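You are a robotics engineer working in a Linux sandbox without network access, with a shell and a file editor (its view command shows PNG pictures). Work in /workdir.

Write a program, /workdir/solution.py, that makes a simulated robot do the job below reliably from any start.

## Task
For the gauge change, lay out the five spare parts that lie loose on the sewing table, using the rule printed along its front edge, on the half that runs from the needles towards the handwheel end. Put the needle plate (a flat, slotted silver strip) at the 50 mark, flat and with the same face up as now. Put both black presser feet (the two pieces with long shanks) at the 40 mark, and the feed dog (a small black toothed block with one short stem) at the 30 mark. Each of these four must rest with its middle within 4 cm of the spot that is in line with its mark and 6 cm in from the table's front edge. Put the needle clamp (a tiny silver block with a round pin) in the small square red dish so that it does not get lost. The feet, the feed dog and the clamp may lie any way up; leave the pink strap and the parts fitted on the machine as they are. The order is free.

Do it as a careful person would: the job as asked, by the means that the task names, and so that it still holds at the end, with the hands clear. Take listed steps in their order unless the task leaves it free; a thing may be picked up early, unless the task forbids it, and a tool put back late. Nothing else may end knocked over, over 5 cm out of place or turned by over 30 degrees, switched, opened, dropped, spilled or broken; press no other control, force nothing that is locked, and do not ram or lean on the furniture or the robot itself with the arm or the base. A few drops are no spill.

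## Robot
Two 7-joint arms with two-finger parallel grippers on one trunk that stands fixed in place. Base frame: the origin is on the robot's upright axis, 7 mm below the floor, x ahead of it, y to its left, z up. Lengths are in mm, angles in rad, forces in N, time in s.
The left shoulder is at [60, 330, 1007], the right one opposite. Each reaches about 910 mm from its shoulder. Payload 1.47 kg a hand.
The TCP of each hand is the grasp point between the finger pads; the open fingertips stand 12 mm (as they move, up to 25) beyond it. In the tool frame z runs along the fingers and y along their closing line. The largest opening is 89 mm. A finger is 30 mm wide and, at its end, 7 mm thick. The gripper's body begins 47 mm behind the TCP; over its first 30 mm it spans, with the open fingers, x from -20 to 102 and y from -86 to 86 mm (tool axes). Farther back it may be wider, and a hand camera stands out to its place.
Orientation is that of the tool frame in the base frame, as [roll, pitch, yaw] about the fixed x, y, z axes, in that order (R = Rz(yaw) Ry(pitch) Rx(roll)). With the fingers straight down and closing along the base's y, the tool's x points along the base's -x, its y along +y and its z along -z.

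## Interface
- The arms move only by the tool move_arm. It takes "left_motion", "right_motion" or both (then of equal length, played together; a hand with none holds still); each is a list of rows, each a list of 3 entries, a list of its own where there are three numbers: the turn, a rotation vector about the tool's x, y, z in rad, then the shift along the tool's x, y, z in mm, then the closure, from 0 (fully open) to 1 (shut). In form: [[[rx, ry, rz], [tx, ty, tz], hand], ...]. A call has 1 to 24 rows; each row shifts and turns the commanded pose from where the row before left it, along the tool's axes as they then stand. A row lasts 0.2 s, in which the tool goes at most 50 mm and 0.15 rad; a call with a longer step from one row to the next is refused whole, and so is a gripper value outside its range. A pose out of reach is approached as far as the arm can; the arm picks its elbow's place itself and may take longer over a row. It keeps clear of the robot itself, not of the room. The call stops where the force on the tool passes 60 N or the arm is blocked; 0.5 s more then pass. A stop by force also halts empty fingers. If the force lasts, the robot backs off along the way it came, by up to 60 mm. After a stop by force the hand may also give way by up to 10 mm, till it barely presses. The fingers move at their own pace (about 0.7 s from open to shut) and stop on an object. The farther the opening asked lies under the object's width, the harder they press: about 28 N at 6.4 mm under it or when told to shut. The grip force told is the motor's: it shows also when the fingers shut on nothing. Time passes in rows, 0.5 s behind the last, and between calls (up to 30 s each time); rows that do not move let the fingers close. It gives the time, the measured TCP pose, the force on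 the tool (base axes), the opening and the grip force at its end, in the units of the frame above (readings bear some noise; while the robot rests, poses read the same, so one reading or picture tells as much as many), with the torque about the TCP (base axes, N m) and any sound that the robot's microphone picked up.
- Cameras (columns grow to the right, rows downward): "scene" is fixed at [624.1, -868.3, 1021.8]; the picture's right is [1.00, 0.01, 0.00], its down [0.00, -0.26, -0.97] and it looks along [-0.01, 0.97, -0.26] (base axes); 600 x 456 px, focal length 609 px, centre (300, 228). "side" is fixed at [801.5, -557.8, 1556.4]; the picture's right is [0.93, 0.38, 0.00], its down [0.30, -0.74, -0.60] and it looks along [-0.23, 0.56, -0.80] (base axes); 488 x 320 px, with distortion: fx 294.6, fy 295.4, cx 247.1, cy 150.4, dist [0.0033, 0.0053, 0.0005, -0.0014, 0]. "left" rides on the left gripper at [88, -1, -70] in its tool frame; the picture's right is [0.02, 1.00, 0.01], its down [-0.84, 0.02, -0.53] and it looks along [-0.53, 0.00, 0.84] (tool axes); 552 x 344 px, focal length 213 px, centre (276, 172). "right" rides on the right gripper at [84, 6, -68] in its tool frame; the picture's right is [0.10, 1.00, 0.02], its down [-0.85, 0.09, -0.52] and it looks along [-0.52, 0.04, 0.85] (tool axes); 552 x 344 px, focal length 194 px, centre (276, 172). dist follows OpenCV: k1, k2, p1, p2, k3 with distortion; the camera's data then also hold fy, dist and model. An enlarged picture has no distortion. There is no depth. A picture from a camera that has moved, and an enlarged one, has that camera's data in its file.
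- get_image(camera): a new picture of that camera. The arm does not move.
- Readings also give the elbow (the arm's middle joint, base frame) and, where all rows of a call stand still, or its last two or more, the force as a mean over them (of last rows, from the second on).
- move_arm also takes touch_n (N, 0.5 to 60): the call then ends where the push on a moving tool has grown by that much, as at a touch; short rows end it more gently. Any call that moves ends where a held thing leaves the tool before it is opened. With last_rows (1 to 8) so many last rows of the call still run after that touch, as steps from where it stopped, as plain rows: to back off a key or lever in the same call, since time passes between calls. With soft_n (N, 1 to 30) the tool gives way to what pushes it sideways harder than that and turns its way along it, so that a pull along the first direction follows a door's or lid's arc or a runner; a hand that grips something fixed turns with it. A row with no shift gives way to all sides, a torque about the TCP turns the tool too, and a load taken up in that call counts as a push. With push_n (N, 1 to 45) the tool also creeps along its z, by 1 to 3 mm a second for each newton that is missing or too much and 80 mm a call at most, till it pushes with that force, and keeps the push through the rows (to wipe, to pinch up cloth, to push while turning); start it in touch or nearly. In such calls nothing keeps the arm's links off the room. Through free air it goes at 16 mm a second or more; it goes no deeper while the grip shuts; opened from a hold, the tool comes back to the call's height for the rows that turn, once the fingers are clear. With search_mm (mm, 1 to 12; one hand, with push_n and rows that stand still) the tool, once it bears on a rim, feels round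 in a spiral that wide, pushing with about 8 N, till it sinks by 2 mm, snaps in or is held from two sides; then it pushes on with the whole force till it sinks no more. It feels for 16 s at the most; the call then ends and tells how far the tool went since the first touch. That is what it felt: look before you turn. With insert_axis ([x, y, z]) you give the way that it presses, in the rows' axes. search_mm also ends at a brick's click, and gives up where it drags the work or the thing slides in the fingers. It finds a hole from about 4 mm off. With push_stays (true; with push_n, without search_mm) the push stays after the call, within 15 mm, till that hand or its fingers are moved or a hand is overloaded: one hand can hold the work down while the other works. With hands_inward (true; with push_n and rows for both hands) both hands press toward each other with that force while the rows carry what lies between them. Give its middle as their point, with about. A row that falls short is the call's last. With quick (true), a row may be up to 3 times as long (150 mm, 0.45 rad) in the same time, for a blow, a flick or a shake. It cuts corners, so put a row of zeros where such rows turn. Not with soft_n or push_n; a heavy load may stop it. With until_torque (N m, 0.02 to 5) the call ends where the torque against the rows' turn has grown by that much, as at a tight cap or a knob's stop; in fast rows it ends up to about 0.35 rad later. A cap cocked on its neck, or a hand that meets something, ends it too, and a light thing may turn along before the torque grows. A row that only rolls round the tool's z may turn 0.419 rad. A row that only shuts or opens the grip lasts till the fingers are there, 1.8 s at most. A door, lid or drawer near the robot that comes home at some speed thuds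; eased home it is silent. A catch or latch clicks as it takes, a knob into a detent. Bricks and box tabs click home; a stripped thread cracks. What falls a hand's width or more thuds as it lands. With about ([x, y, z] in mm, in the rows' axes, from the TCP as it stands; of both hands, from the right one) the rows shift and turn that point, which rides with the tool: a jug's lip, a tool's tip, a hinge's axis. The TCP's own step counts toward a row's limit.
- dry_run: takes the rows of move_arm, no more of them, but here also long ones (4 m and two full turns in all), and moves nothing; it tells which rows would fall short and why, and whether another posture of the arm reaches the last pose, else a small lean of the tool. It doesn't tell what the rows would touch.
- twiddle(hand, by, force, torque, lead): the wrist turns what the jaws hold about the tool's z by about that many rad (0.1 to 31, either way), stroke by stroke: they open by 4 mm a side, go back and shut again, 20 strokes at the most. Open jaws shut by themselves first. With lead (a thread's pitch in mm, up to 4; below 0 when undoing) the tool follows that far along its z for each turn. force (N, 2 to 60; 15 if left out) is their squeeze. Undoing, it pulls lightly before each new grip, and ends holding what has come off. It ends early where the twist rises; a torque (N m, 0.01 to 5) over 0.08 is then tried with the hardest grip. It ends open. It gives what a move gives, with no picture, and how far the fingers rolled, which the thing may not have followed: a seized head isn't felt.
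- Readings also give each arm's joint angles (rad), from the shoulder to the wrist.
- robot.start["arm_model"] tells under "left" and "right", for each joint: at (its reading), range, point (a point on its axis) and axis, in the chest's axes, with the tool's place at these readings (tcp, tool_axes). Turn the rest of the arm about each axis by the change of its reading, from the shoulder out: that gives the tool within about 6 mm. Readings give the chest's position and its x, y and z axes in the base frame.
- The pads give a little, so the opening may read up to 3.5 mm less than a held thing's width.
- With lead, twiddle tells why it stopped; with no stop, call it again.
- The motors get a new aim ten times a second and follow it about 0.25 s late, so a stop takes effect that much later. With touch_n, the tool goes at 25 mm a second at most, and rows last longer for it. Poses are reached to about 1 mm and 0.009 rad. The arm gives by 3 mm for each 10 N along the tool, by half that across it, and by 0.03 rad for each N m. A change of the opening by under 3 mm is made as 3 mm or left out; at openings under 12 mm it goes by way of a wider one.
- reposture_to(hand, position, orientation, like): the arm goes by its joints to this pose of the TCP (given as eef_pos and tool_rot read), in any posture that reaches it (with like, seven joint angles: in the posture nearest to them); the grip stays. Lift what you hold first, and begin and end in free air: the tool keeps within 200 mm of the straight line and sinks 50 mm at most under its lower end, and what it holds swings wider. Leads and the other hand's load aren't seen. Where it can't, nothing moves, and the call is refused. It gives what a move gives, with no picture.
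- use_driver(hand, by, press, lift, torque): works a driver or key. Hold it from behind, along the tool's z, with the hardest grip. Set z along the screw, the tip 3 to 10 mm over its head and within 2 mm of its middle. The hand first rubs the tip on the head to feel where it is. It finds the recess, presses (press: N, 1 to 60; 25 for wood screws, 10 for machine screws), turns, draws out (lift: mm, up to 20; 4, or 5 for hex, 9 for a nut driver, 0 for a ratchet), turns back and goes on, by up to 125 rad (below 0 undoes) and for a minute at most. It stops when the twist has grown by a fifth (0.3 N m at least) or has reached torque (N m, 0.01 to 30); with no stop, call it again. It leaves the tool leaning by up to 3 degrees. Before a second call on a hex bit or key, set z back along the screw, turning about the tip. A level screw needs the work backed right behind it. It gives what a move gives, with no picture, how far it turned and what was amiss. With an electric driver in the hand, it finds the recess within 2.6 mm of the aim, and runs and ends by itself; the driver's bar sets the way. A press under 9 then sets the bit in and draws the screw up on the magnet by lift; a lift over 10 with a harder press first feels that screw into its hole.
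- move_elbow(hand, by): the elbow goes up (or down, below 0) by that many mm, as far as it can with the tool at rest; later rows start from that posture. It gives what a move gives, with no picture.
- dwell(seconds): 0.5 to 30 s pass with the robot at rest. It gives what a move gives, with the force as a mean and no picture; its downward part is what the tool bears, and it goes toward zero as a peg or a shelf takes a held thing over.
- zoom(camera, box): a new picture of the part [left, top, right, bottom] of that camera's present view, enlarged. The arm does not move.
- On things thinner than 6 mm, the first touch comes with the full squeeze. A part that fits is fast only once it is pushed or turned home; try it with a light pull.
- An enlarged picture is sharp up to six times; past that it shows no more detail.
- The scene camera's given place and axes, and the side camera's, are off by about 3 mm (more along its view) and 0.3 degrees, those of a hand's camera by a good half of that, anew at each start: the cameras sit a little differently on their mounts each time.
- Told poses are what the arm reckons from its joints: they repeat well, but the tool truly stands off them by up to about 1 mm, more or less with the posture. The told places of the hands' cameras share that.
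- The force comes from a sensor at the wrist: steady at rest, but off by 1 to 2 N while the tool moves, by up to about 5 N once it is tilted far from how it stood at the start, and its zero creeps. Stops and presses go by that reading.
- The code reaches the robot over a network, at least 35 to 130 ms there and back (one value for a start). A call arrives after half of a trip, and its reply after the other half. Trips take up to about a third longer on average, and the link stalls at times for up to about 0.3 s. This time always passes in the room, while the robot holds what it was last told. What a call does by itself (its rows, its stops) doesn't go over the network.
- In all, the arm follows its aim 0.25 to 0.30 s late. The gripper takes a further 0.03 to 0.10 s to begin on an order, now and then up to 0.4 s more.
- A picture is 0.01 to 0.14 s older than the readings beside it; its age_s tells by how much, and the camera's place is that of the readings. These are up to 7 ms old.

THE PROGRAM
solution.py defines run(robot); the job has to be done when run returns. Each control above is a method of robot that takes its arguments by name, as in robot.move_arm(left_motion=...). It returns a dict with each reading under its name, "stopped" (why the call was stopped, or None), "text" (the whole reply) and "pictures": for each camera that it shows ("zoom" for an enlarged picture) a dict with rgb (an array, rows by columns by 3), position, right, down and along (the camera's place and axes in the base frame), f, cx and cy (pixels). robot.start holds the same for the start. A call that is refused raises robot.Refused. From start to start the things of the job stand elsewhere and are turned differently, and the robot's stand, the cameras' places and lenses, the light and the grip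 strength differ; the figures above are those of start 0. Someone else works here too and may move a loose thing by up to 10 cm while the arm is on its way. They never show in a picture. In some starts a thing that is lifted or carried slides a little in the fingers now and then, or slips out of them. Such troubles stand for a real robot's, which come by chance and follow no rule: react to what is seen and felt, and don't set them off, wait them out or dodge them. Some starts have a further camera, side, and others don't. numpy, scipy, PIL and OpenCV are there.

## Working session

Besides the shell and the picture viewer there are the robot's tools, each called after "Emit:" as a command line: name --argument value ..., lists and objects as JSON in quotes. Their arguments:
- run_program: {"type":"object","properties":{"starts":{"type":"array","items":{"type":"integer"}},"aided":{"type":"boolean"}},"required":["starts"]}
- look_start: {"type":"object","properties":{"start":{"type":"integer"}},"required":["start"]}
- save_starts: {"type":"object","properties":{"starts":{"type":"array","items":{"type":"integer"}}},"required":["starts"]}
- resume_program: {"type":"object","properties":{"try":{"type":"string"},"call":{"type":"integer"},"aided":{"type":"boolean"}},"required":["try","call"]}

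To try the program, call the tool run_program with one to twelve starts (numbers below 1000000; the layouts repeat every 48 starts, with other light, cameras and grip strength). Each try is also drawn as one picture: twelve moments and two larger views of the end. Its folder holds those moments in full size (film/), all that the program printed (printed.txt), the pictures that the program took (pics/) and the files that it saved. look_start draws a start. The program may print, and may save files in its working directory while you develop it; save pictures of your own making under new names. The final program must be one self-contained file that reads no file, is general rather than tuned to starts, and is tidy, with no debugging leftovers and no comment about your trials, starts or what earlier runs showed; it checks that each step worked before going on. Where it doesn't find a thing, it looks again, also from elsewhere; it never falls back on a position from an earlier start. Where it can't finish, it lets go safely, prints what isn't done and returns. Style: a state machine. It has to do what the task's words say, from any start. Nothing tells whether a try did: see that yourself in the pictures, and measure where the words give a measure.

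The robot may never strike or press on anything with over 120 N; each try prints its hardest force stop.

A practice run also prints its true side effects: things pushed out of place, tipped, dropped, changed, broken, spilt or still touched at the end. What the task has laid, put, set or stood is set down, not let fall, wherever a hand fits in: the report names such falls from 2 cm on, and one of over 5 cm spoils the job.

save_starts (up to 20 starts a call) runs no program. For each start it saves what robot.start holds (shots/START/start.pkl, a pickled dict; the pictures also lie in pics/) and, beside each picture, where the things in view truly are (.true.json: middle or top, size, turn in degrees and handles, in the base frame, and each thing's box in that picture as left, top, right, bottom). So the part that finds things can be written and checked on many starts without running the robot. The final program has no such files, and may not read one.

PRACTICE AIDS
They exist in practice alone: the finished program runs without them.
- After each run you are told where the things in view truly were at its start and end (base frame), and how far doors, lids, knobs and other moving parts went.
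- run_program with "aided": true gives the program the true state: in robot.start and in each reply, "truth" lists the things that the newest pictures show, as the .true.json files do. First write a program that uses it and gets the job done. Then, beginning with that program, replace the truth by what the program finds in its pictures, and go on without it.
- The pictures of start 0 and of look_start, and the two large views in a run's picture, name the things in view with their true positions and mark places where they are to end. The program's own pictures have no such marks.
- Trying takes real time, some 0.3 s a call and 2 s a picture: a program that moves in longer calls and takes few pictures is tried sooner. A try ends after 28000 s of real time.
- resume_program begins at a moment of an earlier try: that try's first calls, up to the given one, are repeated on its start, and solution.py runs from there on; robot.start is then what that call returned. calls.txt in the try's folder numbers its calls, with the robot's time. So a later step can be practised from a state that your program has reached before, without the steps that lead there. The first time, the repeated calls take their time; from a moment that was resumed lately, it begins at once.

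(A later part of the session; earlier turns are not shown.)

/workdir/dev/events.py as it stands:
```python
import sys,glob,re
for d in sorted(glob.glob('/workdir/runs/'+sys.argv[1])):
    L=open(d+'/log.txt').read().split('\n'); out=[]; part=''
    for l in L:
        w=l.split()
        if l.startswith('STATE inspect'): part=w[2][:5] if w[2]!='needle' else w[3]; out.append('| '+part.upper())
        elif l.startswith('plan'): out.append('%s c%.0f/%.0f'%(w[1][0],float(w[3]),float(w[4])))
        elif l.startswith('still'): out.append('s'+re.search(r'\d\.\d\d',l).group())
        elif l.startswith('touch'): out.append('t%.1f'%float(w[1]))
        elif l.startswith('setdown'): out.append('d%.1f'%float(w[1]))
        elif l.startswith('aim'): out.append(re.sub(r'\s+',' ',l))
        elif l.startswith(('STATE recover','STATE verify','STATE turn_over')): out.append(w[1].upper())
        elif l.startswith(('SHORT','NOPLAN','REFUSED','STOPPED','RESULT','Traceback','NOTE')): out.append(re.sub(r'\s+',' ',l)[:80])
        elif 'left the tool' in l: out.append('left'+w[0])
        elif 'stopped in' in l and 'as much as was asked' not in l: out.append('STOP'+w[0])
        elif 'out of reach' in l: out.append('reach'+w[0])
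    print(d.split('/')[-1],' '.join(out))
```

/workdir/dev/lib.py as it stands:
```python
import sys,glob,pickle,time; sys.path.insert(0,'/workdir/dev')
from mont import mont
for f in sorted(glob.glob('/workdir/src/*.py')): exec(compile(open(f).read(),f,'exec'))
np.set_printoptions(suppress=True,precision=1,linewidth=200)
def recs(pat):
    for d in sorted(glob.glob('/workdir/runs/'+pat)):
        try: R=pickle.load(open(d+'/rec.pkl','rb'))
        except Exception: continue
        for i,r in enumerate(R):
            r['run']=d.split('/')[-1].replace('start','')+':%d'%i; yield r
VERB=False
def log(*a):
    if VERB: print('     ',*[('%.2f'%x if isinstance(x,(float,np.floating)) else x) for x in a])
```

Emit:
run_program --starts '[27,28,29,30,31,32,33,34,35]' --aided true

```text
start 27: the program ran to its end; ended at 374 s after 165 calls; force stops 0; side effects: none; picture: runs/016_start27/film.png
truly, at the start (base frame, mm): three eighths needle plate middle [631.0, -127.0, 825.0], turned 83.0 degrees; 50 cm mark of the table rule top [586.0, -401.0, 823.0], turned -96.0 degrees; three eighths outer presser foot middle [672.0, -31.0, 832.0], turned -94.0 degrees; 40 cm mark of the table rule top [597.0, -294.0, 823.0], turned -96.0 degrees; three eighths inner presser foot middle [650.0, -28.0, 839.0], turned -98.0 degrees; three eighths feed dog middle [648.0, 50.0, 828.0], turned -89.0 degrees; 30 cm mark of the table rule top [608.0, -187.0, 823.0], turned -96.0 degrees; three eighths needle clamp middle [685.0, 81.0, 827.0], turned -30.0 degrees; screw dish top [707.0, 538.0, 827.0], turned 134.0 degrees; right tension knob middle [738.0, 110.0, 952.0], turned to 0.0 degrees (shut -120.0, open 120.0); left tension knob middle [742.0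, 149.0, 943.0], turned to 0.0 degrees (shut -120.0, open 120.0); thread take-up link middle [758.0, 94.0, 1025.0], turned to 0.0 degrees (shut 0.0, open 52.0); stitch key middle [743.0, 58.0, 967.0], slid to -0.0 (shut 0.0, open 3.0); lamp key middle [740.0, 36.0, 967.0], slid to -0.0 (shut 0.0, open 3.0); bobbin winder lever middle [761.0, -264.0, 1067.0], turned to 0.0 degrees (shut 0.0, open 25.0); winder spindle middle [768.0, -237.0, 1065.0], turned to 0.0 degrees (shut 0.0, open 360.0)
truly, at the end (base frame, mm): three eighths needle plate middle [586.0, -400.0, 825.0], turned 72.0 degrees; 50 cm mark of the table rule top [586.0, -401.0, 823.0], turned -96.0 degrees; three eighths outer presser foot middle [603.0, -306.0, 832.0], turned -85.0 degrees; 40 cm mark of the table rule top [597.0, -294.0, 823.0], turned -96.0 degrees; three eighths inner presser foot middle [606.0, -270.0, 831.0], turned 171.0 degrees; three eighths feed dog middle [612.0, -185.0, 828.0], turned -96.0 degrees; 30 cm mark of the table rule top [608.0, -187.0, 823.0], turned -96.0 degrees; three eighths needle clamp middle [706.0, 539.0, 831.0], turned -30.0 degrees; screw dish top [707.0, 538.0, 827.0], turned 134.0 degrees; three eighths presser foot sole middle [576.0, -306.0, 838.0], turned to 26.1 degrees (shut -4.0, open 27.0); screw dish middle [707.0, 538.0, 830.0], turned 134.0 degrees; handwheel middle [756.0, -345.0, 995.0], turned to 0.0 degrees (shut 0.0, open 360.0); power switch middle [733.0, -552.0, 865.0], turned to -13.0 degrees (shut -13.0, open 13.0); reverse lever middle [709.0, -292.0, 897.0], turned to -0.0 degrees (shut 0.0, open 24.0); speed knob middle [735.0, -482.0, 849.0], turned to 0.0 degrees (shut -70.0, open 70.0); bobbin winder lever middle [761.0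, -264.0, 1067.0], turned to 0.0 degrees (shut 0.0, open 25.0)
truly, parts that move: right tension knob turns from -120 (shut) to 120 (open) degrees: 0 at the start, 0 to 0 on the way, 0 at the end; left tension knob turns from -120 (shut) to 120 (open) degrees: 0 at the start, 0 to 0 on the way, 0 at the end; thread take-up link turns from 0 (shut) to 52 (open) degrees: 0 at the start, 0 to 0 on the way, 0 at the end; stitch key slides from 0 (shut) to 3 (open) mm: -0 at the start, -0 to -0 on the way, -0 at the end; lamp key slides from 0 (shut) to 3 (open) mm: -0 at the start, -0 to -0 on the way, -0 at the end; bobbin winder lever turns from 0 (shut) to 25 (open) degrees: 0 at the start, 0 to 0 on the way, 0 at the end; winder spindle turns from 0 (shut) to 360 (open) degrees: 0 at the start, 0 to 0 on the way, 0 at the end; stitch length dial turns from -192 (shut) to 135 (open) degrees: 0 at the start, 0 to 0 on the way, 0 at the end
All five parts are laid out.

start 28: the program ran to its end; ended at 414 s after 187 calls; force stops 0; side effects: none; picture: runs/016_start28/film.png
truly, at the start (base frame, mm): three eighths needle plate middle [627.0, -68.0, 808.0], turned 136.0 degrees; 50 cm mark of the table rule top [651.0, -382.0, 806.0], turned -94.0 degrees; three eighths outer presser foot middle [724.0, -15.0, 815.0], turned -93.0 degrees; 40 cm mark of the table rule top [658.0, -276.0, 806.0], turned -94.0 degrees; three eighths inner presser foot middle [703.0, -12.0, 823.0], turned -96.0 degrees; three eighths feed dog middle [698.0, 64.0, 811.0], turned -88.0 degrees; 30 cm mark of the table rule top [666.0, -170.0, 806.0], turned -94.0 degrees; three eighths needle clamp middle [733.0, 96.0, 810.0], turned -28.0 degrees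; screw dish top [864.0, 446.0, 811.0], turned -61.0 degrees; thread take-up link middle [805.0, 111.0, 1005.0], turned to 0.0 degrees (shut 0.0, open 52.0); stitch key middle [791.0, 75.0, 948.0], slid to -0.0 (shut 0.0, open 3.0); lamp key middle [789.0, 53.0, 948.0], slid to -0.0 (shut 0.0, open 3.0); right tension knob middle [785.0, 126.0, 933.0], turned to 0.0 degrees (shut -120.0, open 120.0)
truly, at the end (base frame, mm): three eighths needle plate middle [627.0, -68.0, 808.0], turned 136.0 degrees; 50 cm mark of the table rule top [651.0, -382.0, 806.0], turned -94.0 degrees; three eighths outer presser foot middle [663.0, -290.0, 815.0], turned -84.0 degrees; 40 cm mark of the table rule top [658.0, -276.0, 806.0], turned -94.0 degrees; three eighths inner presser foot middle [661.0, -251.0, 815.0], turned -177.0 degrees; three eighths feed dog middle [658.0, -150.0, 811.0], turned -123.0 degrees; 30 cm mark of the table rule top [666.0, -170.0, 806.0], turned -94.0 degrees; three eighths needle clamp middle [861.0, 448.0, 814.0], turned -40.0 degrees; screw dish top [862.0, 449.0, 811.0], turned -61.0 degrees; three eighths presser foot sole middle [636.0, -290.0, 821.0], turned to 26.9 degrees (shut -4.0, open 27.0); power switch middle [800.0, -525.0, 848.0], turned to -13.0 degrees (shut -13.0, open 13.0); handwheel middle [816.0, -321.0, 976.0], turned to 0.0 degrees (shut 0.0, open 360.0); speed knob middle [800.0, -456.0, 832.0], turned to 0.0 degrees (shut -70.0, open 70.0); reverse lever middle [769.0, -270.0, 879.0], turned to -0.0 degrees (shut 0.0, open 24.0)
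truly, parts that move: thread take-up link turns from 0 (shut) to 52 (open) degrees: 0 at the start, 0 to 0 on the way, 0 at the end; stitch key slides from 0 (shut) to 3 (open) mm: -0 at the start, -0 to -0 on the way, -0 at the end; lamp key slides from 0 (shut) to 3 (open) mm: -0 at the start, -0 to -0 on the way, -0 at the end; right tension knob turns from -120 (shut) to 120 (open) degrees: 0 at the start, 0 to 0 on the way, 0 at the end; handwheel turns from 0 (shut) to 360 (open) degrees: 0 at the start, 0 to 0 on the way, 0 at the end; reverse lever turns from 0 (shut) to 24 (open) degrees: -0 at the start, -0 to -0 on the way, -0 at the end; power switch turns from -13 (shut) to 13 (open) degrees: -13 at the start, -13 to -13 on the way, -13 at the end; speed knob turns from -70 (shut) to 70 (open) degrees: 0 at the start, 0 to 0 on the way, 0 at the end
Not done: needle plate

start 29: the program ran to its end; ended at 464 s after 223 calls; force stops 0; side effects: none; picture: runs/016_start29/film.png
truly, at the start (base frame, mm): three eighths needle plate middle [633.0, -62.0, 704.0], turned 179.0 degrees; 50 cm mark of the table rule top [652.0, -300.0, 702.0], turned -90.0 degrees; three eighths outer presser foot middle [694.0, 23.0, 710.0], turned -89.0 degrees; 40 cm mark of the table rule top [653.0, -208.0, 702.0], turned -90.0 degrees; three eighths inner presser foot middle [675.0, 24.0, 717.0], turned -92.0 degrees; three eighths feed dog middle [667.0, 90.0, 706.0], turned -84.0 degrees; 30 cm mark of the table rule top [653.0, -116.0, 702.0], turned -90.0 degrees; three eighths needle clamp middle [695.0, 119.0, 705.0], turned -24.0 degrees; screw dish top [758.0, 373.0, 706.0], turned -2.0 degrees; thread take-up link middle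 [757.0, 137.0, 875.0], turned to 0.0 degrees (shut 0.0, open 52.0); left tension knob middle [739.0, 182.0, 806.0], turned to 0.0 degrees (shut -120.0, open 120.0); right tension knob middle [739.0, 149.0, 813.0], turned to 0.0 degrees (shut -120.0, open 120.0); stitch key middle [747.0, 105.0, 826.0], slid to -0.0 (shut 0.0, open 3.0); lamp key middle [747.0, 86.0, 826.0], slid to -0.0 (shut 0.0, open 3.0); bobbin winder lever middle [790.0, -168.0, 911.0], turned to 0.0 degrees (shut 0.0, open 25.0); winder spindle middle [793.0, -144.0, 909.0], turned to 0.0 degrees (shut 0.0, open 360.0)
truly, at the end (base frame, mm): three eighths needle plate middle [653.0, -301.0, 704.0], turned 179.0 degrees; 50 cm mark of the table rule top [652.0, -300.0, 702.0], turned -90.0 degrees; three eighths outer presser foot middle [657.0, -221.0, 710.0], turned -81.0 degrees; 40 cm mark of the table rule top [653.0, -208.0, 702.0], turned -90.0 degrees; three eighths inner presser foot middle [655.0, -186.0, 710.0], turned 172.0 degrees; three eighths feed dog middle [654.0, -115.0, 706.0], turned -91.0 degrees; 30 cm mark of the table rule top [653.0, -116.0, 702.0], turned -90.0 degrees; three eighths needle clamp middle [759.0, 373.0, 709.0], turned -24.0 degrees; screw dish top [758.0, 373.0, 706.0], turned -2.0 degrees; three eighths presser foot sole middle [634.0, -223.0, 715.0], turned to 25.4 degrees (shut -4.0, open 27.0); screw dish middle [758.0, 373.0, 709.0], turned -2.0 degrees; power switch middle [790.0, -416.0, 739.0], turned to -13.0 degrees (shut -13.0, open 13.0); speed knob middle [786.0, -356.0, 724.0], turned to 0.0 degrees (shut -70.0, open 70.0); handwheel middle [792.0, -238.0, 850.0], turned to 0.0 degrees (shut 0.0, open 360.0); left tension knob middle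 [739.0, 182.0, 806.0], turned to 0.0 degrees (shut -120.0, open 120.0)
truly, parts that move: thread take-up link turns from 0 (shut) to 52 (open) degrees: 0 at the start, 0 to 0 on the way, 0 at the end; left tension knob turns from -120 (shut) to 120 (open) degrees: 0 at the start, 0 to 0 on the way, 0 at the end; right tension knob turns from -120 (shut) to 120 (open) degrees: 0 at the start, 0 to 0 on the way, 0 at the end; stitch key slides from 0 (shut) to 3 (open) mm: -0 at the start, -0 to -0 on the way, -0 at the end; lamp key slides from 0 (shut) to 3 (open) mm: -0 at the start, -0 to -0 on the way, -0 at the end; bobbin winder lever turns from 0 (shut) to 25 (open) degrees: 0 at the start, 0 to 0 on the way, 0 at the end; winder spindle turns from 0 (shut) to 360 (open) degrees: 0 at the start, 0 to 0 on the way, 0 at the end; handwheel turns from 0 (shut) to 360 (open) degrees: 0 at the start, 0 to 0 on the way, 0 at the end
All five parts are laid out.

start 30: the program ran to its end; ended at 374 s after 174 calls; force stops 0; side effects: none; picture: runs/016_start30/film.png
truly, at the start (base frame, mm): three eighths needle plate middle [661.0, -56.0, 782.0], turned -22.0 degrees; 50 cm mark of the table rule top [705.0, -326.0, 780.0], turned -85.0 degrees; three eighths outer presser foot middle [719.0, 37.0, 788.0], turned -84.0 degrees; 40 cm mark of the table rule top [696.0, -224.0, 780.0], turned -85.0 degrees; three eighths inner presser foot middle [698.0, 36.0, 796.0], turned -87.0 degrees; three eighths feed dog middle [682.0, 109.0, 785.0], turned -78.0 degrees; 30 cm mark of the table rule top [687.0, -121.0, 780.0], turned -85.0 degrees; three eighths needle clamp middle [710.0, 145.0, 784.0], turned -19.0 degrees; screw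 dish top [728.0, 584.0, 784.0], turned -27.0 degrees; right tension knob middle [755.0, 182.0, 904.0], turned to 0.0 degrees (shut -120.0, open 120.0); thread take-up link middle [777.0, 170.0, 973.0], turned to 0.0 degrees (shut 0.0, open 52.0); left tension knob middle [752.0, 219.0, 895.0], turned to 0.0 degrees (shut -120.0, open 120.0); stitch key middle [769.0, 134.0, 918.0], slid to -0.0 (shut 0.0, open 3.0); lamp key middle [771.0, 112.0, 918.0], slid to -0.0 (shut 0.0, open 3.0); three eighths presser foot sole middle [693.0, 36.0, 794.0], turned to 27.0 degrees (shut -4.0, open 27.0); stitch length dial middle [775.0, -106.0, 832.0], turned to 0.0 degrees (shut -192.0, open 135.0)
truly, at the end (base frame, mm): three eighths needle plate middle [706.0, -327.0, 782.0], turned -27.0 degrees; 50 cm mark of the table rule top [705.0, -326.0, 780.0], turned -85.0 degrees; three eighths outer presser foot middle [703.0, -238.0, 788.0], turned -84.0 degrees; 40 cm mark of the table rule top [696.0, -224.0, 780.0], turned -85.0 degrees; three eighths inner presser foot middle [694.0, -199.0, 788.0], turned -178.0 degrees; three eighths feed dog middle [689.0, -117.0, 785.0], turned -125.0 degrees; 30 cm mark of the table rule top [687.0, -121.0, 780.0], turned -85.0 degrees; three eighths needle clamp middle [729.0, 584.0, 788.0], turned 30.0 degrees; screw dish top [728.0, 584.0, 784.0], turned -27.0 degrees; screw dish middle [728.0, 584.0, 788.0], turned -27.0 degrees; three eighths presser foot sole middle [677.0, -238.0, 794.0], turned to 27.0 degrees (shut -4.0, open 27.0); left tension knob middle [752.0, 219.0, 895.0], turned to 0.0 degrees (shut -120.0, open 120.0)
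truly, parts that move: right tension knob turns from -120 (shut) to 120 (open) degrees: 0 at the start, 0 to 0 on the way, 0 at the end; thread take-up link turns from 0 (shut) to 52 (open) degrees: 0 at the start, 0 to 0 on the way, 0 at the end; left tension knob turns from -120 (shut) to 120 (open) degrees: 0 at the start, 0 to 0 on the way, 0 at the end; stitch key slides from 0 (shut) to 3 (open) mm: -0 at the start, -0 to -0 on the way, -0 at the end; lamp key slides from 0 (shut) to 3 (open) mm: -0 at the start, -0 to -0 on the way, -0 at the end; three eighths presser foot sole turns from -4 (shut) to 27 (open) degrees: 27 at the start, 26.9 to 27 on the way, 27 at the end; stitch length dial turns from -192 (shut) to 135 (open) degrees: 0 at the start, 0 to 0 on the way, 0 at the end; bobbin winder lever turns from 0 (shut) to 25 (open) degrees: 0 at the start, 0 to 0 on the way, 0 at the end
All five parts are laid out.

start 31: the program ran to its end; ended at 348 s after 166 calls; force stops 0; side effects: none; picture: runs/016_start31/film.png
truly, at the start (base frame, mm): three eighths needle plate middle [663.0, -90.0, 746.0], turned 162.0 degrees; 50 cm mark of the table rule top [660.0, -357.0, 745.0], turned -93.0 degrees; three eighths outer presser foot middle [722.0, -19.0, 753.0], turned -92.0 degrees; 40 cm mark of the table rule top [666.0, -260.0, 745.0], turned -93.0 degrees; three eighths inner presser foot middle [702.0, -18.0, 760.0], turned -95.0 degrees; three eighths feed dog middle [697.0, 52.0, 749.0], turned -87.0 degrees; 30 cm mark of the table rule top [671.0, -163.0, 745.0], turned -93.0 degrees; three eighths needle clamp middle [728.0, 82.0, 748.0], turned -27.0 degrees; screw dish top [855.0, 304.0, 749.0], turned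 1.0 degrees; bobbin winder lever middle [812.0, -226.0, 965.0], turned to 0.0 degrees (shut 0.0, open 25.0); winder spindle middle [817.0, -201.0, 963.0], turned to 0.0 degrees (shut 0.0, open 360.0); reverse lever middle [767.0, -253.0, 812.0], turned to -0.0 degrees (shut 0.0, open 24.0); handwheel middle [811.0, -299.0, 900.0], turned to 0.0 degrees (shut 0.0, open 360.0); stitch length dial middle [756.0, -161.0, 794.0], turned to 0.0 degrees (shut -192.0, open 135.0); three eighths presser foot sole middle [698.0, -17.0, 758.0], turned to 27.0 degrees (shut -4.0, open 27.0); lamp key middle [781.0, 44.0, 875.0], slid to -0.0 (shut 0.0, open 3.0)
truly, at the end (base frame, mm): three eighths needle plate middle [661.0, -358.0, 746.0], turned 162.0 degrees; 50 cm mark of the table rule top [660.0, -357.0, 745.0], turned -93.0 degrees; three eighths outer presser foot middle [670.0, -273.0, 753.0], turned -82.0 degrees; 40 cm mark of the table rule top [666.0, -260.0, 745.0], turned -93.0 degrees; three eighths inner presser foot middle [669.0, -238.0, 753.0], turned 168.0 degrees; three eighths feed dog middle [663.0, -152.0, 749.0], turned -123.0 degrees; 30 cm mark of the table rule top [671.0, -163.0, 745.0], turned -93.0 degrees; three eighths needle clamp middle [854.0, 305.0, 752.0], turned 1.0 degrees; screw dish top [854.0, 303.0, 749.0], turned 1.0 degrees; three eighths presser foot sole middle [646.0, -274.0, 758.0], turned to 26.1 degrees (shut -4.0, open 27.0); power switch middle [800.0, -486.0, 783.0], turned to -13.0 degrees (shut -13.0, open 13.0); speed knob middle [798.0, -423.0, 768.0], turned to 0.0 degrees (shut -70.0, open 70.0); handwheel middle [811.0, -299.0, 900.0], turned to 0.0 degrees (shut 0.0, open 360.0); reverse lever middle [767.0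, -253.0, 812.0], turned to -0.0 degrees (shut 0.0, open 24.0)
truly, parts that move: bobbin winder lever turns from 0 (shut) to 25 (open) degrees: 0 at the start, 0 to 0 on the way, 0 at the end; winder spindle turns from 0 (shut) to 360 (open) degrees: 0 at the start, 0 to 0 on the way, 0 at the end; reverse lever turns from 0 (shut) to 24 (open) degrees: -0 at the start, -0 to -0 on the way, -0 at the end; handwheel turns from 0 (shut) to 360 (open) degrees: 0 at the start, 0 to 0 on the way, 0 at the end; stitch length dial turns from -192 (shut) to 135 (open) degrees: 0 at the start, 0 to 0 on the way, 0 at the end; three eighths presser foot sole turns from -4 (shut) to 27 (open) degrees: 27 at the start, 26.1 to 27 on the way, 26.1 at the end; lamp key slides from 0 (shut) to 3 (open) mm: -0 at the start, -0 to -0 on the way, -0 at the end; power switch turns from -13 (shut) to 13 (open) degrees: -13 at the start, -13 to -13 on the way, -13 at the end
All five parts are laid out.

start 32: the program ran to its end; ended at 343 s after 159 calls; force stops 0; side effects: none; picture: runs/016_start32/film.png
truly, at the start (base frame, mm): three eighths needle plate middle [616.0, -67.0, 742.0], turned 124.0 degrees; 50 cm mark of the table rule top [633.0, -343.0, 740.0], turned -92.0 degrees; three eighths outer presser foot middle [685.0, -6.0, 748.0], turned -90.0 degrees; 40 cm mark of the table rule top [636.0, -247.0, 740.0], turned -92.0 degrees; three eighths inner presser foot middle [665.0, -5.0, 755.0], turned -93.0 degrees; three eighths feed dog middle [658.0, 65.0, 744.0], turned -85.0 degrees; 30 cm mark of the table rule top [638.0, -150.0, 740.0], turned -92.0 degrees; three eighths needle clamp middle [688.0, 95.0, 743.0], turned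 -26.0 degrees; screw dish top [647.0, 401.0, 744.0], turned 140.0 degrees; bobbin winder lever middle [780.0, -208.0, 959.0], turned to 0.0 degrees (shut 0.0, open 25.0); reverse lever middle [736.0, -237.0, 806.0], turned to -0.0 degrees (shut 0.0, open 24.0); handwheel middle [782.0, -281.0, 895.0], turned to 0.0 degrees (shut 0.0, open 360.0); winder spindle middle [784.0, -183.0, 957.0], turned to 0.0 degrees (shut 0.0, open 360.0); thread take-up link middle [753.0, 112.0, 921.0], turned to 0.0 degrees (shut 0.0, open 52.0); stitch length dial middle [722.0, -146.0, 789.0], turned to 0.0 degrees (shut -192.0, open 135.0); right tension knob middle [734.0, 125.0, 856.0], turned to 0.0 degrees (shut -120.0, open 120.0)
truly, at the end (base frame, mm): three eighths needle plate middle [633.0, -343.0, 742.0], turned 154.0 degrees; 50 cm mark of the table rule top [633.0, -343.0, 740.0], turned -92.0 degrees; three eighths outer presser foot middle [640.0, -261.0, 748.0], turned -80.0 degrees; 40 cm mark of the table rule top [636.0, -247.0, 740.0], turned -92.0 degrees; three eighths inner presser foot middle [636.0, -225.0, 748.0], turned 170.0 degrees; three eighths feed dog middle [639.0, -148.0, 744.0], turned -90.0 degrees; 30 cm mark of the table rule top [638.0, -150.0, 740.0], turned -92.0 degrees; three eighths needle clamp middle [646.0, 401.0, 747.0], turned -25.0 degrees; screw dish top [648.0, 401.0, 744.0], turned 140.0 degrees; screw dish middle [648.0, 401.0, 746.0], turned 140.0 degrees; three eighths presser foot sole middle [616.0, -263.0, 753.0], turned to 26.7 degrees (shut -4.0, open 27.0); power switch middle [775.0, -468.0, 778.0], turned to -13.0 degrees (shut -13.0, open 13.0); speed knob middle [772.0, -405.0, 763.0], turned to 0.0 degrees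 (shut -70.0, open 70.0); handwheel middle [782.0, -281.0, 895.0], turned to 0.0 degrees (shut 0.0, open 360.0); reverse lever middle [736.0, -237.0, 806.0], turned to -0.0 degrees (shut 0.0, open 24.0); bobbin winder lever middle [780.0, -208.0, 959.0], turned to 0.0 degrees (shut 0.0, open 25.0)
truly, parts that move: bobbin winder lever turns from 0 (shut) to 25 (open) degrees: 0 at the start, 0 to 0 on the way, 0 at the end; reverse lever turns from 0 (shut) to 24 (open) degrees: -0 at the start, -0 to -0 on the way, -0 at the end; handwheel turns from 0 (shut) to 360 (open) degrees: 0 at the start, 0 to 0 on the way, 0 at the end; winder spindle turns from 0 (shut) to 360 (open) degrees: 0 at the start, 0 to 0 on the way, 0 at the end; thread take-up link turns from 0 (shut) to 52 (open) degrees: 0 at the start, 0 to 0 on the way, 0 at the end; stitch length dial turns from -192 (shut) to 135 (open) degrees: 0 at the start, 0 to 0 on the way, 0 at the end; right tension knob turns from -120 (shut) to 120 (open) degrees: 0 at the start, 0 to 0 on the way, 0 at the end; three eighths presser foot sole turns from -4 (shut) to 27 (open) degrees: 27 at the start, 26.7 to 27 on the way, 26.7 at the end
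All five parts are laid out.

start 33: the program ran to its end; ended at 397 s after 188 calls; force stops 0; side effects: none; picture: runs/016_start33/film.png
truly, at the start (base frame, mm): three eighths needle plate middle [686.0, -55.0, 732.0], turned 159.0 degrees; 50 cm mark of the table rule top [697.0, -325.0, 730.0], turned -93.0 degrees; three eighths outer presser foot middle [754.0, 11.0, 738.0], turned -91.0 degrees; 40 cm mark of the table rule top [701.0, -228.0, 730.0], turned -93.0 degrees; three eighths inner presser foot middle [735.0, 13.0, 745.0], turned -94.0 degrees; three eighths feed dog middle [729.0, 82.0, 734.0], turned -86.0 degrees; 30 cm mark of the table rule top [706.0, -132.0, 730.0], turned -93.0 degrees; three eighths needle clamp middle [760.0, 113.0, 733.0], turned -27.0 degrees; screw dish top [880.0, 342.0, 734.0], turned -160.0 degrees; right tension knob middle [806.0, 142.0, 846.0], turned to 0.0 degrees (shut -120.0, open 120.0); left tension knob middle [808.0, 177.0, 838.0], turned to 0.0 degrees (shut -120.0, open 120.0); thread take-up link middle [825.0, 128.0, 911.0], turned to 0.0 degrees (shut 0.0, open 52.0); stitch key middle [813.0, 95.0, 860.0], slid to -0.0 (shut 0.0, open 3.0); lamp key middle [812.0, 75.0, 860.0], slid to -0.0 (shut 0.0, open 3.0); three eighths presser foot sole middle [730.0, 14.0, 743.0], turned to 27.0 degrees (shut -4.0, open 27.0); denim strap middle [721.0, 179.0, 650.0], its own corners [[487.0, 268.0, 496.0], [468.0, 201.0, 496.0], [1014.0, 114.0, 731.0], [1019.0, 183.0, 731.0]], 79% lying open
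truly, at the end (base frame, mm): three eighths needle plate middle [697.0, -325.0, 732.0], turned 163.0 degrees; 50 cm mark of the table rule top [697.0, -325.0, 730.0], turned -93.0 degrees; three eighths outer presser foot middle [705.0, -242.0, 738.0], turned -81.0 degrees; 40 cm mark of the table rule top [701.0, -228.0, 730.0], turned -93.0 degrees; three eighths inner presser foot middle [703.0, -207.0, 738.0], turned 178.0 degrees; three eighths feed dog middle [697.0, -108.0, 734.0], turned -121.0 degrees; 30 cm mark of the table rule top [706.0, -132.0, 730.0], turned -93.0 degrees; three eighths needle clamp middle [881.0, 340.0, 737.0], turned -49.0 degrees; screw dish top [880.0, 342.0, 734.0], turned -160.0 degrees; three eighths presser foot sole middle [681.0, -244.0, 744.0], turned to 24.6 degrees (shut -4.0, open 27.0)
truly, parts that move: right tension knob turns from -120 (shut) to 120 (open) degrees: 0 at the start, 0 to 0 on the way, 0 at the end; left tension knob turns from -120 (shut) to 120 (open) degrees: 0 at the start, 0 to 0 on the way, 0 at the end; thread take-up link turns from 0 (shut) to 52 (open) degrees: 0 at the start, 0 to 0 on the way, 0 at the end; stitch key slides from 0 (shut) to 3 (open) mm: -0 at the start, -0 to -0 on the way, -0 at the end; lamp key slides from 0 (shut) to 3 (open) mm: -0 at the start, -0 to -0 on the way, -0 at the end; three eighths presser foot sole turns from -4 (shut) to 27 (open) degrees: 27 at the start, 24.6 to 27 on the way, 24.6 at the end; bobbin winder lever turns from 0 (shut) to 25 (open) degrees: 0 at the start, 0 to 0 on the way, 0 at the end; reverse lever turns from 0 (shut) to 24 (open) degrees: -0 at the start, -0 to -0 on the way, -0 at the end
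All five parts are laid out.

start 34: the program ran to its end; ended at 326 s after 147 calls; force stops 0; side effects: none; picture: runs/016_start34/film.png
truly, at the start (base frame, mm): three eighths needle plate middle [630.0, -186.0, 804.0], turned -17.0 degrees; 50 cm mark of the table rule top [628.0, -477.0, 802.0], turned -96.0 degrees; three eighths outer presser foot middle [710.0, -117.0, 810.0], turned -94.0 degrees; 40 cm mark of the table rule top [639.0, -373.0, 802.0], turned -96.0 degrees; three eighths inner presser foot middle [689.0, -115.0, 818.0], turned -97.0 degrees; three eighths feed dog middle [687.0, -39.0, 806.0], turned -89.0 degrees; 30 cm mark of the table rule top [649.0, -270.0, 802.0], turned -96.0 degrees; three eighths needle clamp middle [722.0, -9.0, 805.0], turned -30.0 degrees; screw dish top [833.0, 337.0, 806.0], turned -7.0 degrees; reverse lever middle [747.0, -370.0, 874.0], turned to -0.0 degrees (shut 0.0, open 24.0); bobbin winder lever middle [797.0, -343.0, 1039.0], turned to 0.0 degrees (shut 0.0, open 25.0); stitch length dial middle [740.0, -271.0, 855.0], turned to 0.0 degrees (shut -192.0, open 135.0); winder spindle middle [804.0, -316.0, 1036.0], turned to 0.0 degrees (shut 0.0, open 360.0); handwheel middle [793.0, -422.0, 969.0], turned to 0.0 degrees (shut 0.0, open 360.0); three eighths presser foot sole middle [684.0, -114.0, 816.0], turned to 27.0 degrees (shut -4.0, open 27.0); right tension knob middle [774.0, 20.0, 927.0], turned to 0.0 degrees (shut -120.0, open 120.0)
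truly, at the end (base frame, mm): three eighths needle plate middle [631.0, -477.0, 804.0], turned -17.0 degrees; 50 cm mark of the table rule top [628.0, -477.0, 802.0], turned -96.0 degrees; three eighths outer presser foot middle [643.0, -389.0, 810.0], turned -98.0 degrees; 40 cm mark of the table rule top [639.0, -373.0, 802.0], turned -96.0 degrees; three eighths inner presser foot middle [644.0, -347.0, 810.0], turned 164.0 degrees; three eighths feed dog middle [650.0, -268.0, 806.0], turned -104.0 degrees; 30 cm mark of the table rule top [649.0, -270.0, 802.0], turned -96.0 degrees; three eighths needle clamp middle [836.0, 336.0, 810.0], turned -41.0 degrees; screw dish top [833.0, 337.0, 806.0], turned -7.0 degrees; three eighths presser foot sole middle [617.0, -384.0, 816.0], turned to 26.8 degrees (shut -4.0, open 27.0); reverse lever middle [747.0, -370.0, 874.0], turned to -0.0 degrees (shut 0.0, open 24.0); handwheel middle [793.0, -422.0, 969.0], turned to 0.0 degrees (shut 0.0, open 360.0); bobbin winder lever middle [797.0, -343.0, 1039.0], turned to 0.0 degrees (shut 0.0, open 25.0); speed knob middle [773.0, -555.0, 827.0], turned to 0.0 degrees (shut -70.0, open 70.0); winder spindle middle [804.0, -316.0, 1036.0], turned to 0.0 degrees (shut 0.0, open 360.0); stitch length dial middle [740.0, -271.0, 855.0], turned to 0.0 degrees (shut -192.0, open 135.0)
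truly, parts that move: reverse lever turns from 0 (shut) to 24 (open) degrees: -0 at the start, -0 to -0 on the way, -0 at the end; bobbin winder lever turns from 0 (shut) to 25 (open) degrees: 0 at the start, 0 to 0 on the way, 0 at the end; stitch length dial turns from -192 (shut) to 135 (open) degrees: 0 at the start, 0 to 0 on the way, 0 at the end; winder spindle turns from 0 (shut) to 360 (open) degrees: 0 at the start, 0 to 0 on the way, 0 at the end; handwheel turns from 0 (shut) to 360 (open) degrees: 0 at the start, 0 to 0 on the way, 0 at the end; three eighths presser foot sole turns from -4 (shut) to 27 (open) degrees: 27 at the start, 26.8 to 27 on the way, 26.8 at the end; right tension knob turns from -120 (shut) to 120 (open) degrees: 0 at the start, 0 to 0 on the way, 0 at the end; speed knob turns from -70 (shut) to 70 (open) degrees: 0 at the start, 0 to 0 on the way, 0 at the end
All five parts are laid out.

start 35: the program ran to its end; ended at 392 s after 185 calls; force stops 0; side effects: none; picture: runs/016_start35/film.png
truly, at the start (base frame, mm): three eighths needle plate middle [669.0, -9.0, 785.0], turned 88.0 degrees; 50 cm mark of the table rule top [647.0, -339.0, 784.0], turned -91.0 degrees; three eighths outer presser foot middle [700.0, 25.0, 792.0], turned -90.0 degrees; 40 cm mark of the table rule top [649.0, -235.0, 784.0], turned -91.0 degrees; three eighths inner presser foot middle [679.0, 26.0, 800.0], turned -93.0 degrees; three eighths feed dog middle [670.0, 101.0, 788.0], turned -85.0 degrees; 30 cm mark of the table rule top [651.0, -131.0, 784.0], turned -91.0 degrees; three eighths needle clamp middle [703.0, 134.0, 787.0], turned -25.0 degrees; screw dish top [762.0, 457.0, 788.0], turned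 83.0 degrees; thread take-up link middle [773.0, 152.0, 979.0], turned to 0.0 degrees (shut 0.0, open 52.0); right tension knob middle [752.0, 167.0, 909.0], turned to 0.0 degrees (shut -120.0, open 120.0); stitch key middle [761.0, 117.0, 924.0], slid to -0.0 (shut 0.0, open 3.0); left tension knob middle [753.0, 204.0, 900.0], turned to 0.0 degrees (shut -120.0, open 120.0); lamp key middle [760.0, 95.0, 924.0], slid to -0.0 (shut 0.0, open 3.0); three eighths presser foot sole middle [674.0, 27.0, 798.0], turned to 27.0 degrees (shut -4.0, open 27.0); quarter inch needle clamp middle [805.0, 178.0, 854.0], turned -91.0 degrees
truly, at the end (base frame, mm): three eighths needle plate middle [648.0, -339.0, 785.0], turned 78.0 degrees; 50 cm mark of the table rule top [647.0, -339.0, 784.0], turned -91.0 degrees; three eighths outer presser foot middle [642.0, -269.0, 792.0], turned -170.0 degrees; 40 cm mark of the table rule top [649.0, -235.0, 784.0], turned -91.0 degrees; three eighths inner presser foot middle [650.0, -210.0, 793.0], turned -144.0 degrees; three eighths feed dog middle [651.0, -130.0, 788.0], turned -89.0 degrees; 30 cm mark of the table rule top [651.0, -131.0, 784.0], turned -91.0 degrees; three eighths needle clamp middle [762.0, 456.0, 791.0], turned -31.0 degrees; screw dish top [762.0, 457.0, 788.0], turned 83.0 degrees; three eighths presser foot sole middle [640.0, -243.0, 798.0], turned to 25.6 degrees (shut -4.0, open 27.0); screw dish middle [762.0, 457.0, 791.0], turned 83.0 degrees; power switch middle [801.0, -472.0, 825.0], turned to -13.0 degrees (shut -13.0, open 13.0); speed knob middle [797.0, -405.0, 809.0], turned to 0.0 degrees (shut -70.0, open 70.0); handwheel middle [806.0, -271.0, 950.0], turned to 0.0 degrees (shut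 0.0, open 360.0); left tension knob middle [753.0, 204.0, 900.0], turned to 0.0 degrees (shut -120.0, open 120.0); reverse lever middle [757.0, -224.0, 855.0], turned to -0.0 degrees (shut 0.0, open 24.0)
truly, parts that move: thread take-up link turns from 0 (shut) to 52 (open) degrees: 0 at the start, 0 to 0 on the way, 0 at the end; right tension knob turns from -120 (shut) to 120 (open) degrees: 0 at the start, 0 to 0 on the way, 0 at the end; stitch key slides from 0 (shut) to 3 (open) mm: -0 at the start, -0 to -0 on the way, -0 at the end; left tension knob turns from -120 (shut) to 120 (open) degrees: 0 at the start, 0 to 0 on the way, 0 at the end; lamp key slides from 0 (shut) to 3 (open) mm: -0 at the start, -0 to -0 on the way, -0 at the end; three eighths presser foot sole turns from -4 (shut) to 27 (open) degrees: 27 at the start, 25.3 to 27 on the way, 25.6 at the end; bobbin winder lever turns from 0 (shut) to 25 (open) degrees: 0 at the start, 0 to 0 on the way, 0 at the end; winder spindle turns from 0 (shut) to 360 (open) degrees: 0 at the start, 0 to 0 on the way, 0 at the end
All five parts are laid out.
```

```bash
cd /workdir && python3 dev/events.py '016*'; grep -v '^   #' runs/016_start28/log.txt | head -70 | cut -c1-200
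```

```text
016_start27 SHORT [ 3.2 0.7 -0.1] 0.46 [-0.2 -0. ] | PLATE r c0/0 s0.74 t-0.9 d-1.3 | OUTER r c0/0 s0.92 t-0.3 d-0.2 | INNER r c0/0 s0.89 t-0.7 d-0.7 | FEED r c1/1 s0.77 t-3.9 d-3.0 | CLAMP l c3/3 s0.48 t-1.6 aim [-0.3 0.2] d-1.5 VERIFY RESULT OK plate 1 outer 13 inner 26 dog 4 clamp 1 calls 165
016_start28 | PLATE | PLATE SHORT [-2.6 -0.9 -1.4] 0.10 [ 0. -0.] | PLATE | OUTER r c1/1 s0.89 t-0.9 left#84 d0.2 | INNER r c1/1 s0.75 t-1.0 d1.7 | FEED l c1/1 s1.06 t0.2 d0.2 SHORT [-2.1 0. -2.3] 0.10 [ 0.2 -0. ] | CLAMP l c4/4 s0.47 t0.1 aim [-1.2 2.1] d1.9 VERIFY RESULT BAD plate 315 outer 15 inner 25 dog 22 clamp 1 calls 187
016_start29 | PLATE r c0/0 s0.71 t-0.6 d-0.8 | OUTER r c1/1 s0.88 t-0.2 d0.4 | INNER r c0/0 s0.88 t-0.9 d5.1 | FEED l c2/2 s1.07 t4.9 | FEED l c3/3 s1.06 t4.7 d5.5 | CLAMP l c7/7 s0.45 t4.6 | CLAMP l c10/10 s0.50 t4.7 | CLAMP l c7/7 s0.50 t4.8 | CLAMP l c8/8 s0.49 t4.8 aim [-2.9 2.8] d4.5 VERIFY RESULT OK plate 1 outer 14 inner 22 dog 1 clamp 1 calls 223
016_start30 | PLATE r c0/0 s0.00 | PLATE r c3/3 s0.77 t0.2 d0.5 | OUTER r c1/1 s0.93 t0.1 d1.1 | INNER r c1/1 s0.86 t-0.2 d4.5 | FEED l c1/1 s1.05 t0.2 d0.4 SHORT [ 1.4 -0.5 2.7] -0.17 [0.1 0.5] | CLAMP l c4/4 s0.50 t0.4 aim [0.2 1.7] d1.0 VERIFY RESULT OK plate 1 outer 16 inner 25 dog 4 clamp 1 calls 174
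016_start31 | PLATE r c0/0 s0.74 t-1.7 d-1.7 | OUTER r c1/1 s0.93 t-1.4 d-0.1 | INNER r c0/0 s0.57 t-1.9 d-0.7 | FEED l c2/2 s0.92 t0.7 d1.1 SHORT [-3.3 -0.6 -1.1] 0.23 [ 0. -0.] | CLAMP l c5/5 s0.00 | CLAMP l c5/5 s0.29 t0.9 aim [ 4.9 -5.9] d0.9 VERIFY RESULT OK plate 1 outer 14 inner 22 dog 14 clamp 2 calls 166
016_start32 SHORT [ 0.8 -0.5 3.1] -0.14 [0.2 0.1] | PLATE r c0/0 s0.80 t-1.7 d-1.8 | OUTER r c1/1 s0.94 t-0.9 d-0.3 | INNER r c0/0 s0.89 t-1.8 d-0.8 | FEED l c1/1 SHORT [-1. 1.1 -4.6] 0.04 [-0.4 0.4] s1.07 t-0.8 d-0.9 | CLAMP l c5/5 s0.41 t-0.7 aim [-0.2 1.3] d-0.8 VERIFY RESULT OK plate 0 outer 15 inner 22 dog 2 clamp 2 calls 159
016_start33 | PLATE r c0/0 s0.71 t-0.8 | PLATE r c1/1 s0.70 t-1.0 left#50 RECOVER | PLATE r c1/1 s0.71 t-0.7 d-0.8 | OUTER r c1/1 s1.10 t0.3 d0.5 | INNER r c1/1 s1.13 t-0.0 d0.6 | FEED l c2/2 s0.98 t-0.0 d1.0 | CLAMP l c11/11 s0.45 t0.2 aim [-1.4 -2.5] d0.2 VERIFY RESULT OK plate 0 outer 15 inner 21 dog 26 clamp 2 calls 188
016_start34 | PLATE r c0/0 s0.76 t2.6 d2.6 | OUTER r c1/1 s0.93 t3.4 d5.0 | INNER r c0/0 s0.88 t2.6 d3.4 | FEED r c1/1 s0.99 t3.4 d3.3 | CLAMP l c5/5 s0.41 t2.9 aim [-3. 2.1] d4.8 VERIFY RESULT OK plate 3 outer 16 inner 26 dog 2 clamp 3 calls 147
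016_start35 | PLATE r c0/0 s0.62 t-1.6 d-1.3 | OUTER r c1/1 s0.82 t-1.4 d0.4 | INNER r c0/4 s0.76 t-1.7 d-0.5 | OUTER r c3/3 s0.55 t-1.1 d0.4 | FEED l c1/1 s1.01 t-0.4 d-0.9 | CLAMP l c8/8 s0.46 t-0.3 aim [-4. 1.1] d0.4 VERIFY RESULT BAD plate 1 outer 35 inner 25 dog 1 clamp 1 calls 185
STATE find_table None
STATE read_rule None
  pic 0 read_rule left [160.1 -22.4] (170, 35) eye [161.3 -23.2 198.7]
  pic 1 read_rule right [480.2 -22.4] (170, 35) eye [479.1 -22.8 200.7]
  pic 2 read_rule right [586.9 -22.4] (170, 35) eye [587.7 -21.8 200. ]
  pic 3 read_rule left [160.1 -22.4] (170, 35) eye [159.5 -21.  200.5]
  pic 4 read_rule left [266.8 -22.4] (170, 35) eye [266.2 -22.5 200. ]
  pic 5 read_rule right [480.2 -22.4] (170, 35) eye [480.1 -22.3 200.5]
  pic 6 read_rule right [586.9 -22.4] (170, 35) eye [587.9 -22.  199.3]
rule [(100, 0), (300, 1), (400, 1), (500, 1), (600, 1), (100, 0), (300, 0), (100, 0), (300, 0), (400, 1), (600, 1), (400, 1), (500, 1), (600, 1)] [[-1.2  1.5 -0.3]
 [ 1.6 -0.2  1.3]] 0.16 [690.3 146.7 807.5] -4.29 1.0593
STATE survey None
  pic 7 look right [423.7  12. ] (140, 85) eye [468.1  14.  210. ]
  pic 8 look right [423.7  12. ] (140, 85) eye [378.2  13.3 208.8]
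scores plate 0.24 [429.8 -22.4] 0.23 [428.6 -22. ]
metal []
scores clamp 0.32 [420.4 -22.7] 0.32 [422.4 -22.7]
found {}
  pic 9 look right [158.9  12. ] (140, 85) eye [203.8  14.2 209.2]
  pic 10 look right [158.9  12. ] (140, 85) eye [113.7  14.1 209.7]
black [85.8 13.6] [44.3 25.4] 814.04 724.00
black [158.1  33.5] [59.6 30.2] 1303.49 1403.75
scores plate 0.76 [219.1 -47.6] 0.70 [219.1 -47.7]
metal []
scores clamp 0.65 [46.8 46.3] 0.58 [45.9 46.2]
found {'feed dog': [86.0, 14.0], 'outer pr': [158.0, 33.0], 'needle c': [46.0, 46.0]}
STATE choose None
STATE inspect needle plate
  pic 11 look right [158.9  15.9] (160, 90) eye [113.6  18.  219.1]
  pic 12 look right [158.9  15.9] (160, 90) eye [203.6  16.9 219.2]
black [85.7 13.5] [44.4 24.8] 807.58 709.25
black [158.5  33. ] [59.5 30.2] 1307.72 1409.50
scores plate 0.79 [219.3 -47.7] 0.70 [218.8 -47.7]
metal []
scores clamp 0.65 [47.  45.8] 0.58 [45.9 45.8]
found {'feed dog': [86.0, 14.0], 'outer pr': [158.0, 33.0], 'needle c': [46.0, 46.0]}
  pic 13 look right [423.7  10.6] (160, 90) eye [378.4  12.9 220. ]
  pic 14 look right [423.7  10.6] (160, 90) eye [468.   12.3 218.7]
scores plate 0.23 [428.5 -22.1] 0.23 [534. -22.]
metal []
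scores clamp 0.31 [420.2 -22.7] 0.31 [525.7 -22.6]
found {}
  pic 15 look left [-63.6  15.9] (160, 90) eye [-106.9   15.1  219. ]
  pic 16 look left [-63.6  15.9] (160, 90) eye [-17.8  14.7 220.5]
scores plate 0.36 [-85.5  72.1] 0.36 [-20.1 -29.6]
metal []
scores clamp 0.63 [47.8 46.3] 0.46 [48.8 44.8]
found {'needle c': [48.0, 46.0]}
STATE choose needle plate
STATE inspect needle plate
  pic 17 look left [158.9  15.9] (160, 90) eye [114.9  14.7 221.2]
  pic 18 look left [158.9  15.9] (160, 90) eye [205.2  15.3 220.4]
black [85.6 14.4] [44.8 25.7] 855.92 768.25
black [157.7  33.9] [59.3 30.2] 1315.07 1400.00
scores plate 0.80 [218.5 -47.2] 0.77 [218.6 -47. ]
metal []
scores clamp 0.67 [46.5 46.7] 0.53 [45.7 47.3]
found {'feed dog': [86.0, 14.0], 'outer pr': [158.0, 34.0], 'needle c': [46.0, 47.0]}
SHORT [-2.6 -0.9 -1.4] 0.10 [ 0. -0.]
  pic 19 look right [423.7  10.6] (160, 90) eye [468.7  12.8 218.1]
  pic 20 look right [423.7  10.6] (160, 90) eye [378.5  12.9 220.1]
scores plate 0.24 [429.8 -21.8] 0.23 [428.7 -22. ]
metal []
scores clamp 0.31 [529.3 -22.6] 0.30 [421.7 -22.5]
found {}
  pic 21 look left [-63.6  15.9] (160, 90) eye [-107.9   15.   220.3]
  pic 22 look left [-63.6  15.9] (160, 90) eye [-17.8  14.8 219.7]
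scores plate 0.37 [-19.8 -30.2] 0.36 [-86.1  72.3]
metal []
scores clamp 0.62 [48.  46.1] 0.46 [48.9 45.5]
```

```bash
cd /workdir && cat dev/show.py; ls dev
```

```text
exec(open('/workdir/dev/lib.py').read())
# usage: show.py pattern idx,idx,... [half] [cols] [scale] [raw]
pat=sys.argv[1]; idx=[int(x) for x in sys.argv[2].split(',')]
R=list(recs(pat)); ims=[];labs=[]
half=[float(x) for x in sys.argv[3].split(',')] if len(sys.argv)>3 and sys.argv[3]!='-' else None
for i in idx:
    r=R[i]; T=Table(*r['table'])
    if len(sys.argv)>6: ims.append(r['pic']['rgb'])
    else:
        v=TopView(T,r['pic'],r['uv'],half or r['half'])
        ims.append((np.clip(v.colour*0.8,0,1)*255*np.where(v.seen,1,0.5)[...,None]).astype(np.uint8)[::-1])
    labs.append(r['run'])
mont([i[...,::-1] for i in ims],int(sys.argv[4]) if len(sys.argv)>4 else 3,'/tmp/m.png',float(sys.argv[5]) if len(sys.argv)>5 else 1,labs)
brief.sh
build.sh
collect.py
crops.py
events.py
exp_dog.py
exp_plate.py
grips.py
head.py
lib.py
mont.py
orth.py
seg.sh
show.py
t_cover.py
t_match.py
t_pairs.py
t_rough.py
tab.py
wrap.py
```

```bash
cd /workdir && python3 dev/show.py '016_start28' 9,10 140,120 2 1; grep -v '^   #' runs/016_start35/log.txt | sed -n '/STATE inspect outer/,/STATE inspect feed/p' | grep -v 'metal\|scores\|pic' | cut -c1-220
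```

```text
STATE inspect outer presser foot
black [146.7  27.6] [94.1 24.5] 1910.95 1683.00
found {'outer pr': [147.0, 28.0]}
STATE make_plan outer presser foot
plan right cost 0.56 0.56 turn 90.00 yaw 342.74 342.74 lean [ 7.6 -2.4] [ 7.6 -2.4] w 47.50 59.50 to [433.5  -6. ] lift 28.29
STATE approach outer presser foot
still outer presser foot 0.82
STATE grasp outer presser foot
touch -1.41 -1.58
     TRUE outer presser foot [156.  56.   6.] -> [150.  58.   8.] yaw -114.00 tilt 78
STATE carry outer presser foot
     TRUE outer presser foot [151.  59.   8.] -> [144.  36.  18.] yaw -113.00 tilt 79
     TRUE outer presser foot [144.  36.  18.] -> [436.  27.  13.] yaw -113.00 tilt 80
STATE set_down outer presser foot
     TRUE outer presser foot [436.  27.  13.] -> [438.  25.   8.] yaw -113.00 tilt 80
setdown 0.43
     TRUE outer presser foot [437.  26.   8.] -> [440.  25.   6.] yaw -106.00 tilt 77
black [141.3   0.8] [38.7 17.6] 602.92 568.50
found {'inner pr': [141.0, 1.0]}
black [436.3  14.4] [60.9 26.8] 1187.54 1114.75
found {'outer pr': [436.0, 14.0]}
black [435.9  12.7] [62.4 28. ] 1212.56 1193.00
found {'outer pr': [436.0, 13.0]}
STATE choose outer presser foot
STATE inspect inner presser foot
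black [141.9   0.9] [37.5 18.9] 644.17 568.75
black [83.3 14.7] [45.2 26.6] 811.46 485.25
found {'inner pr': [142.0, 1.0], 'feed dog': [83.0, 15.0]}
STATE make_plan inner presser foot
plan right cost 0.00 4.00 turn 90.00 yaw 347.19 307.19 lean [ 0. -0.] [0. 0.] w 20.08 32.08 to [389.5   0. ] lift 35.16
STATE approach inner presser foot
still inner presser foot 0.76
STATE grasp inner presser foot
touch -1.70 -1.58
STATE carry inner presser foot
     TRUE inner presser foot [143.   1.   7.] -> [142.   2.  13.] yaw -104.00 tilt 100
     TRUE inner presser foot [142.   2.  13.] -> [390.   1.  40.] yaw -144.00 tilt 101
STATE set_down inner presser foot
     TRUE inner presser foot [390.   1.  40.] -> [390.   0.   7.] yaw -144.00 tilt 100
setdown -0.46
black [436.1  12.5] [56.5 27.2] 1064.73 1005.25
black [390.2  -0.9] [40.4 14.4] 501.20 498.50
found {'outer pr': [436.0, 12.0], 'inner pr': [390.0, -1.0]}
STATE choose inner presser foot
STATE inspect outer presser foot
black [435.1  13.4] [58.5 28. ] 1162.51 1156.50
black [389.2  -1.2] [42.6 14.3] 499.34 494.00
found {'outer pr': [435.0, 13.0], 'inner pr': [389.0, -1.0]}
STATE make_plan outer presser foot
plan right cost 3.19 3.19 turn 78.00 yaw 319.82 259.82 lean [ 6.1 -5.2] [-1.4 -7.9] w 44.23 56.23 to [437.5  -6. ] lift 27.89
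STATE approach outer presser foot
still outer presser foot 0.55
STATE grasp outer presser foot
touch -1.14 -1.58
STATE carry outer presser foot
     TRUE outer presser foot [441.  24.   6.] -> [441.  24.  12.] yaw -110.00 tilt 80
     TRUE outer presser foot [441.  24.  12.] -> [450.  -6.  32.] yaw -169.00 tilt 80
STATE set_down outer presser foot
     TRUE outer presser foot [450.  -6.  32.] -> [450.  -5.   6.] yaw -170.00 tilt 80
setdown 0.40
black [389.7  -1.5] [42.7 14.7] 551.25 540.50
black [437.1 -10.3] [59.7 15.2] 802.20 831.50
found {'inner pr': [390.0, -2.0], 'outer pr': [437.0, -10.0]}
STATE choose outer presser foot
STATE inspect feed dog
```

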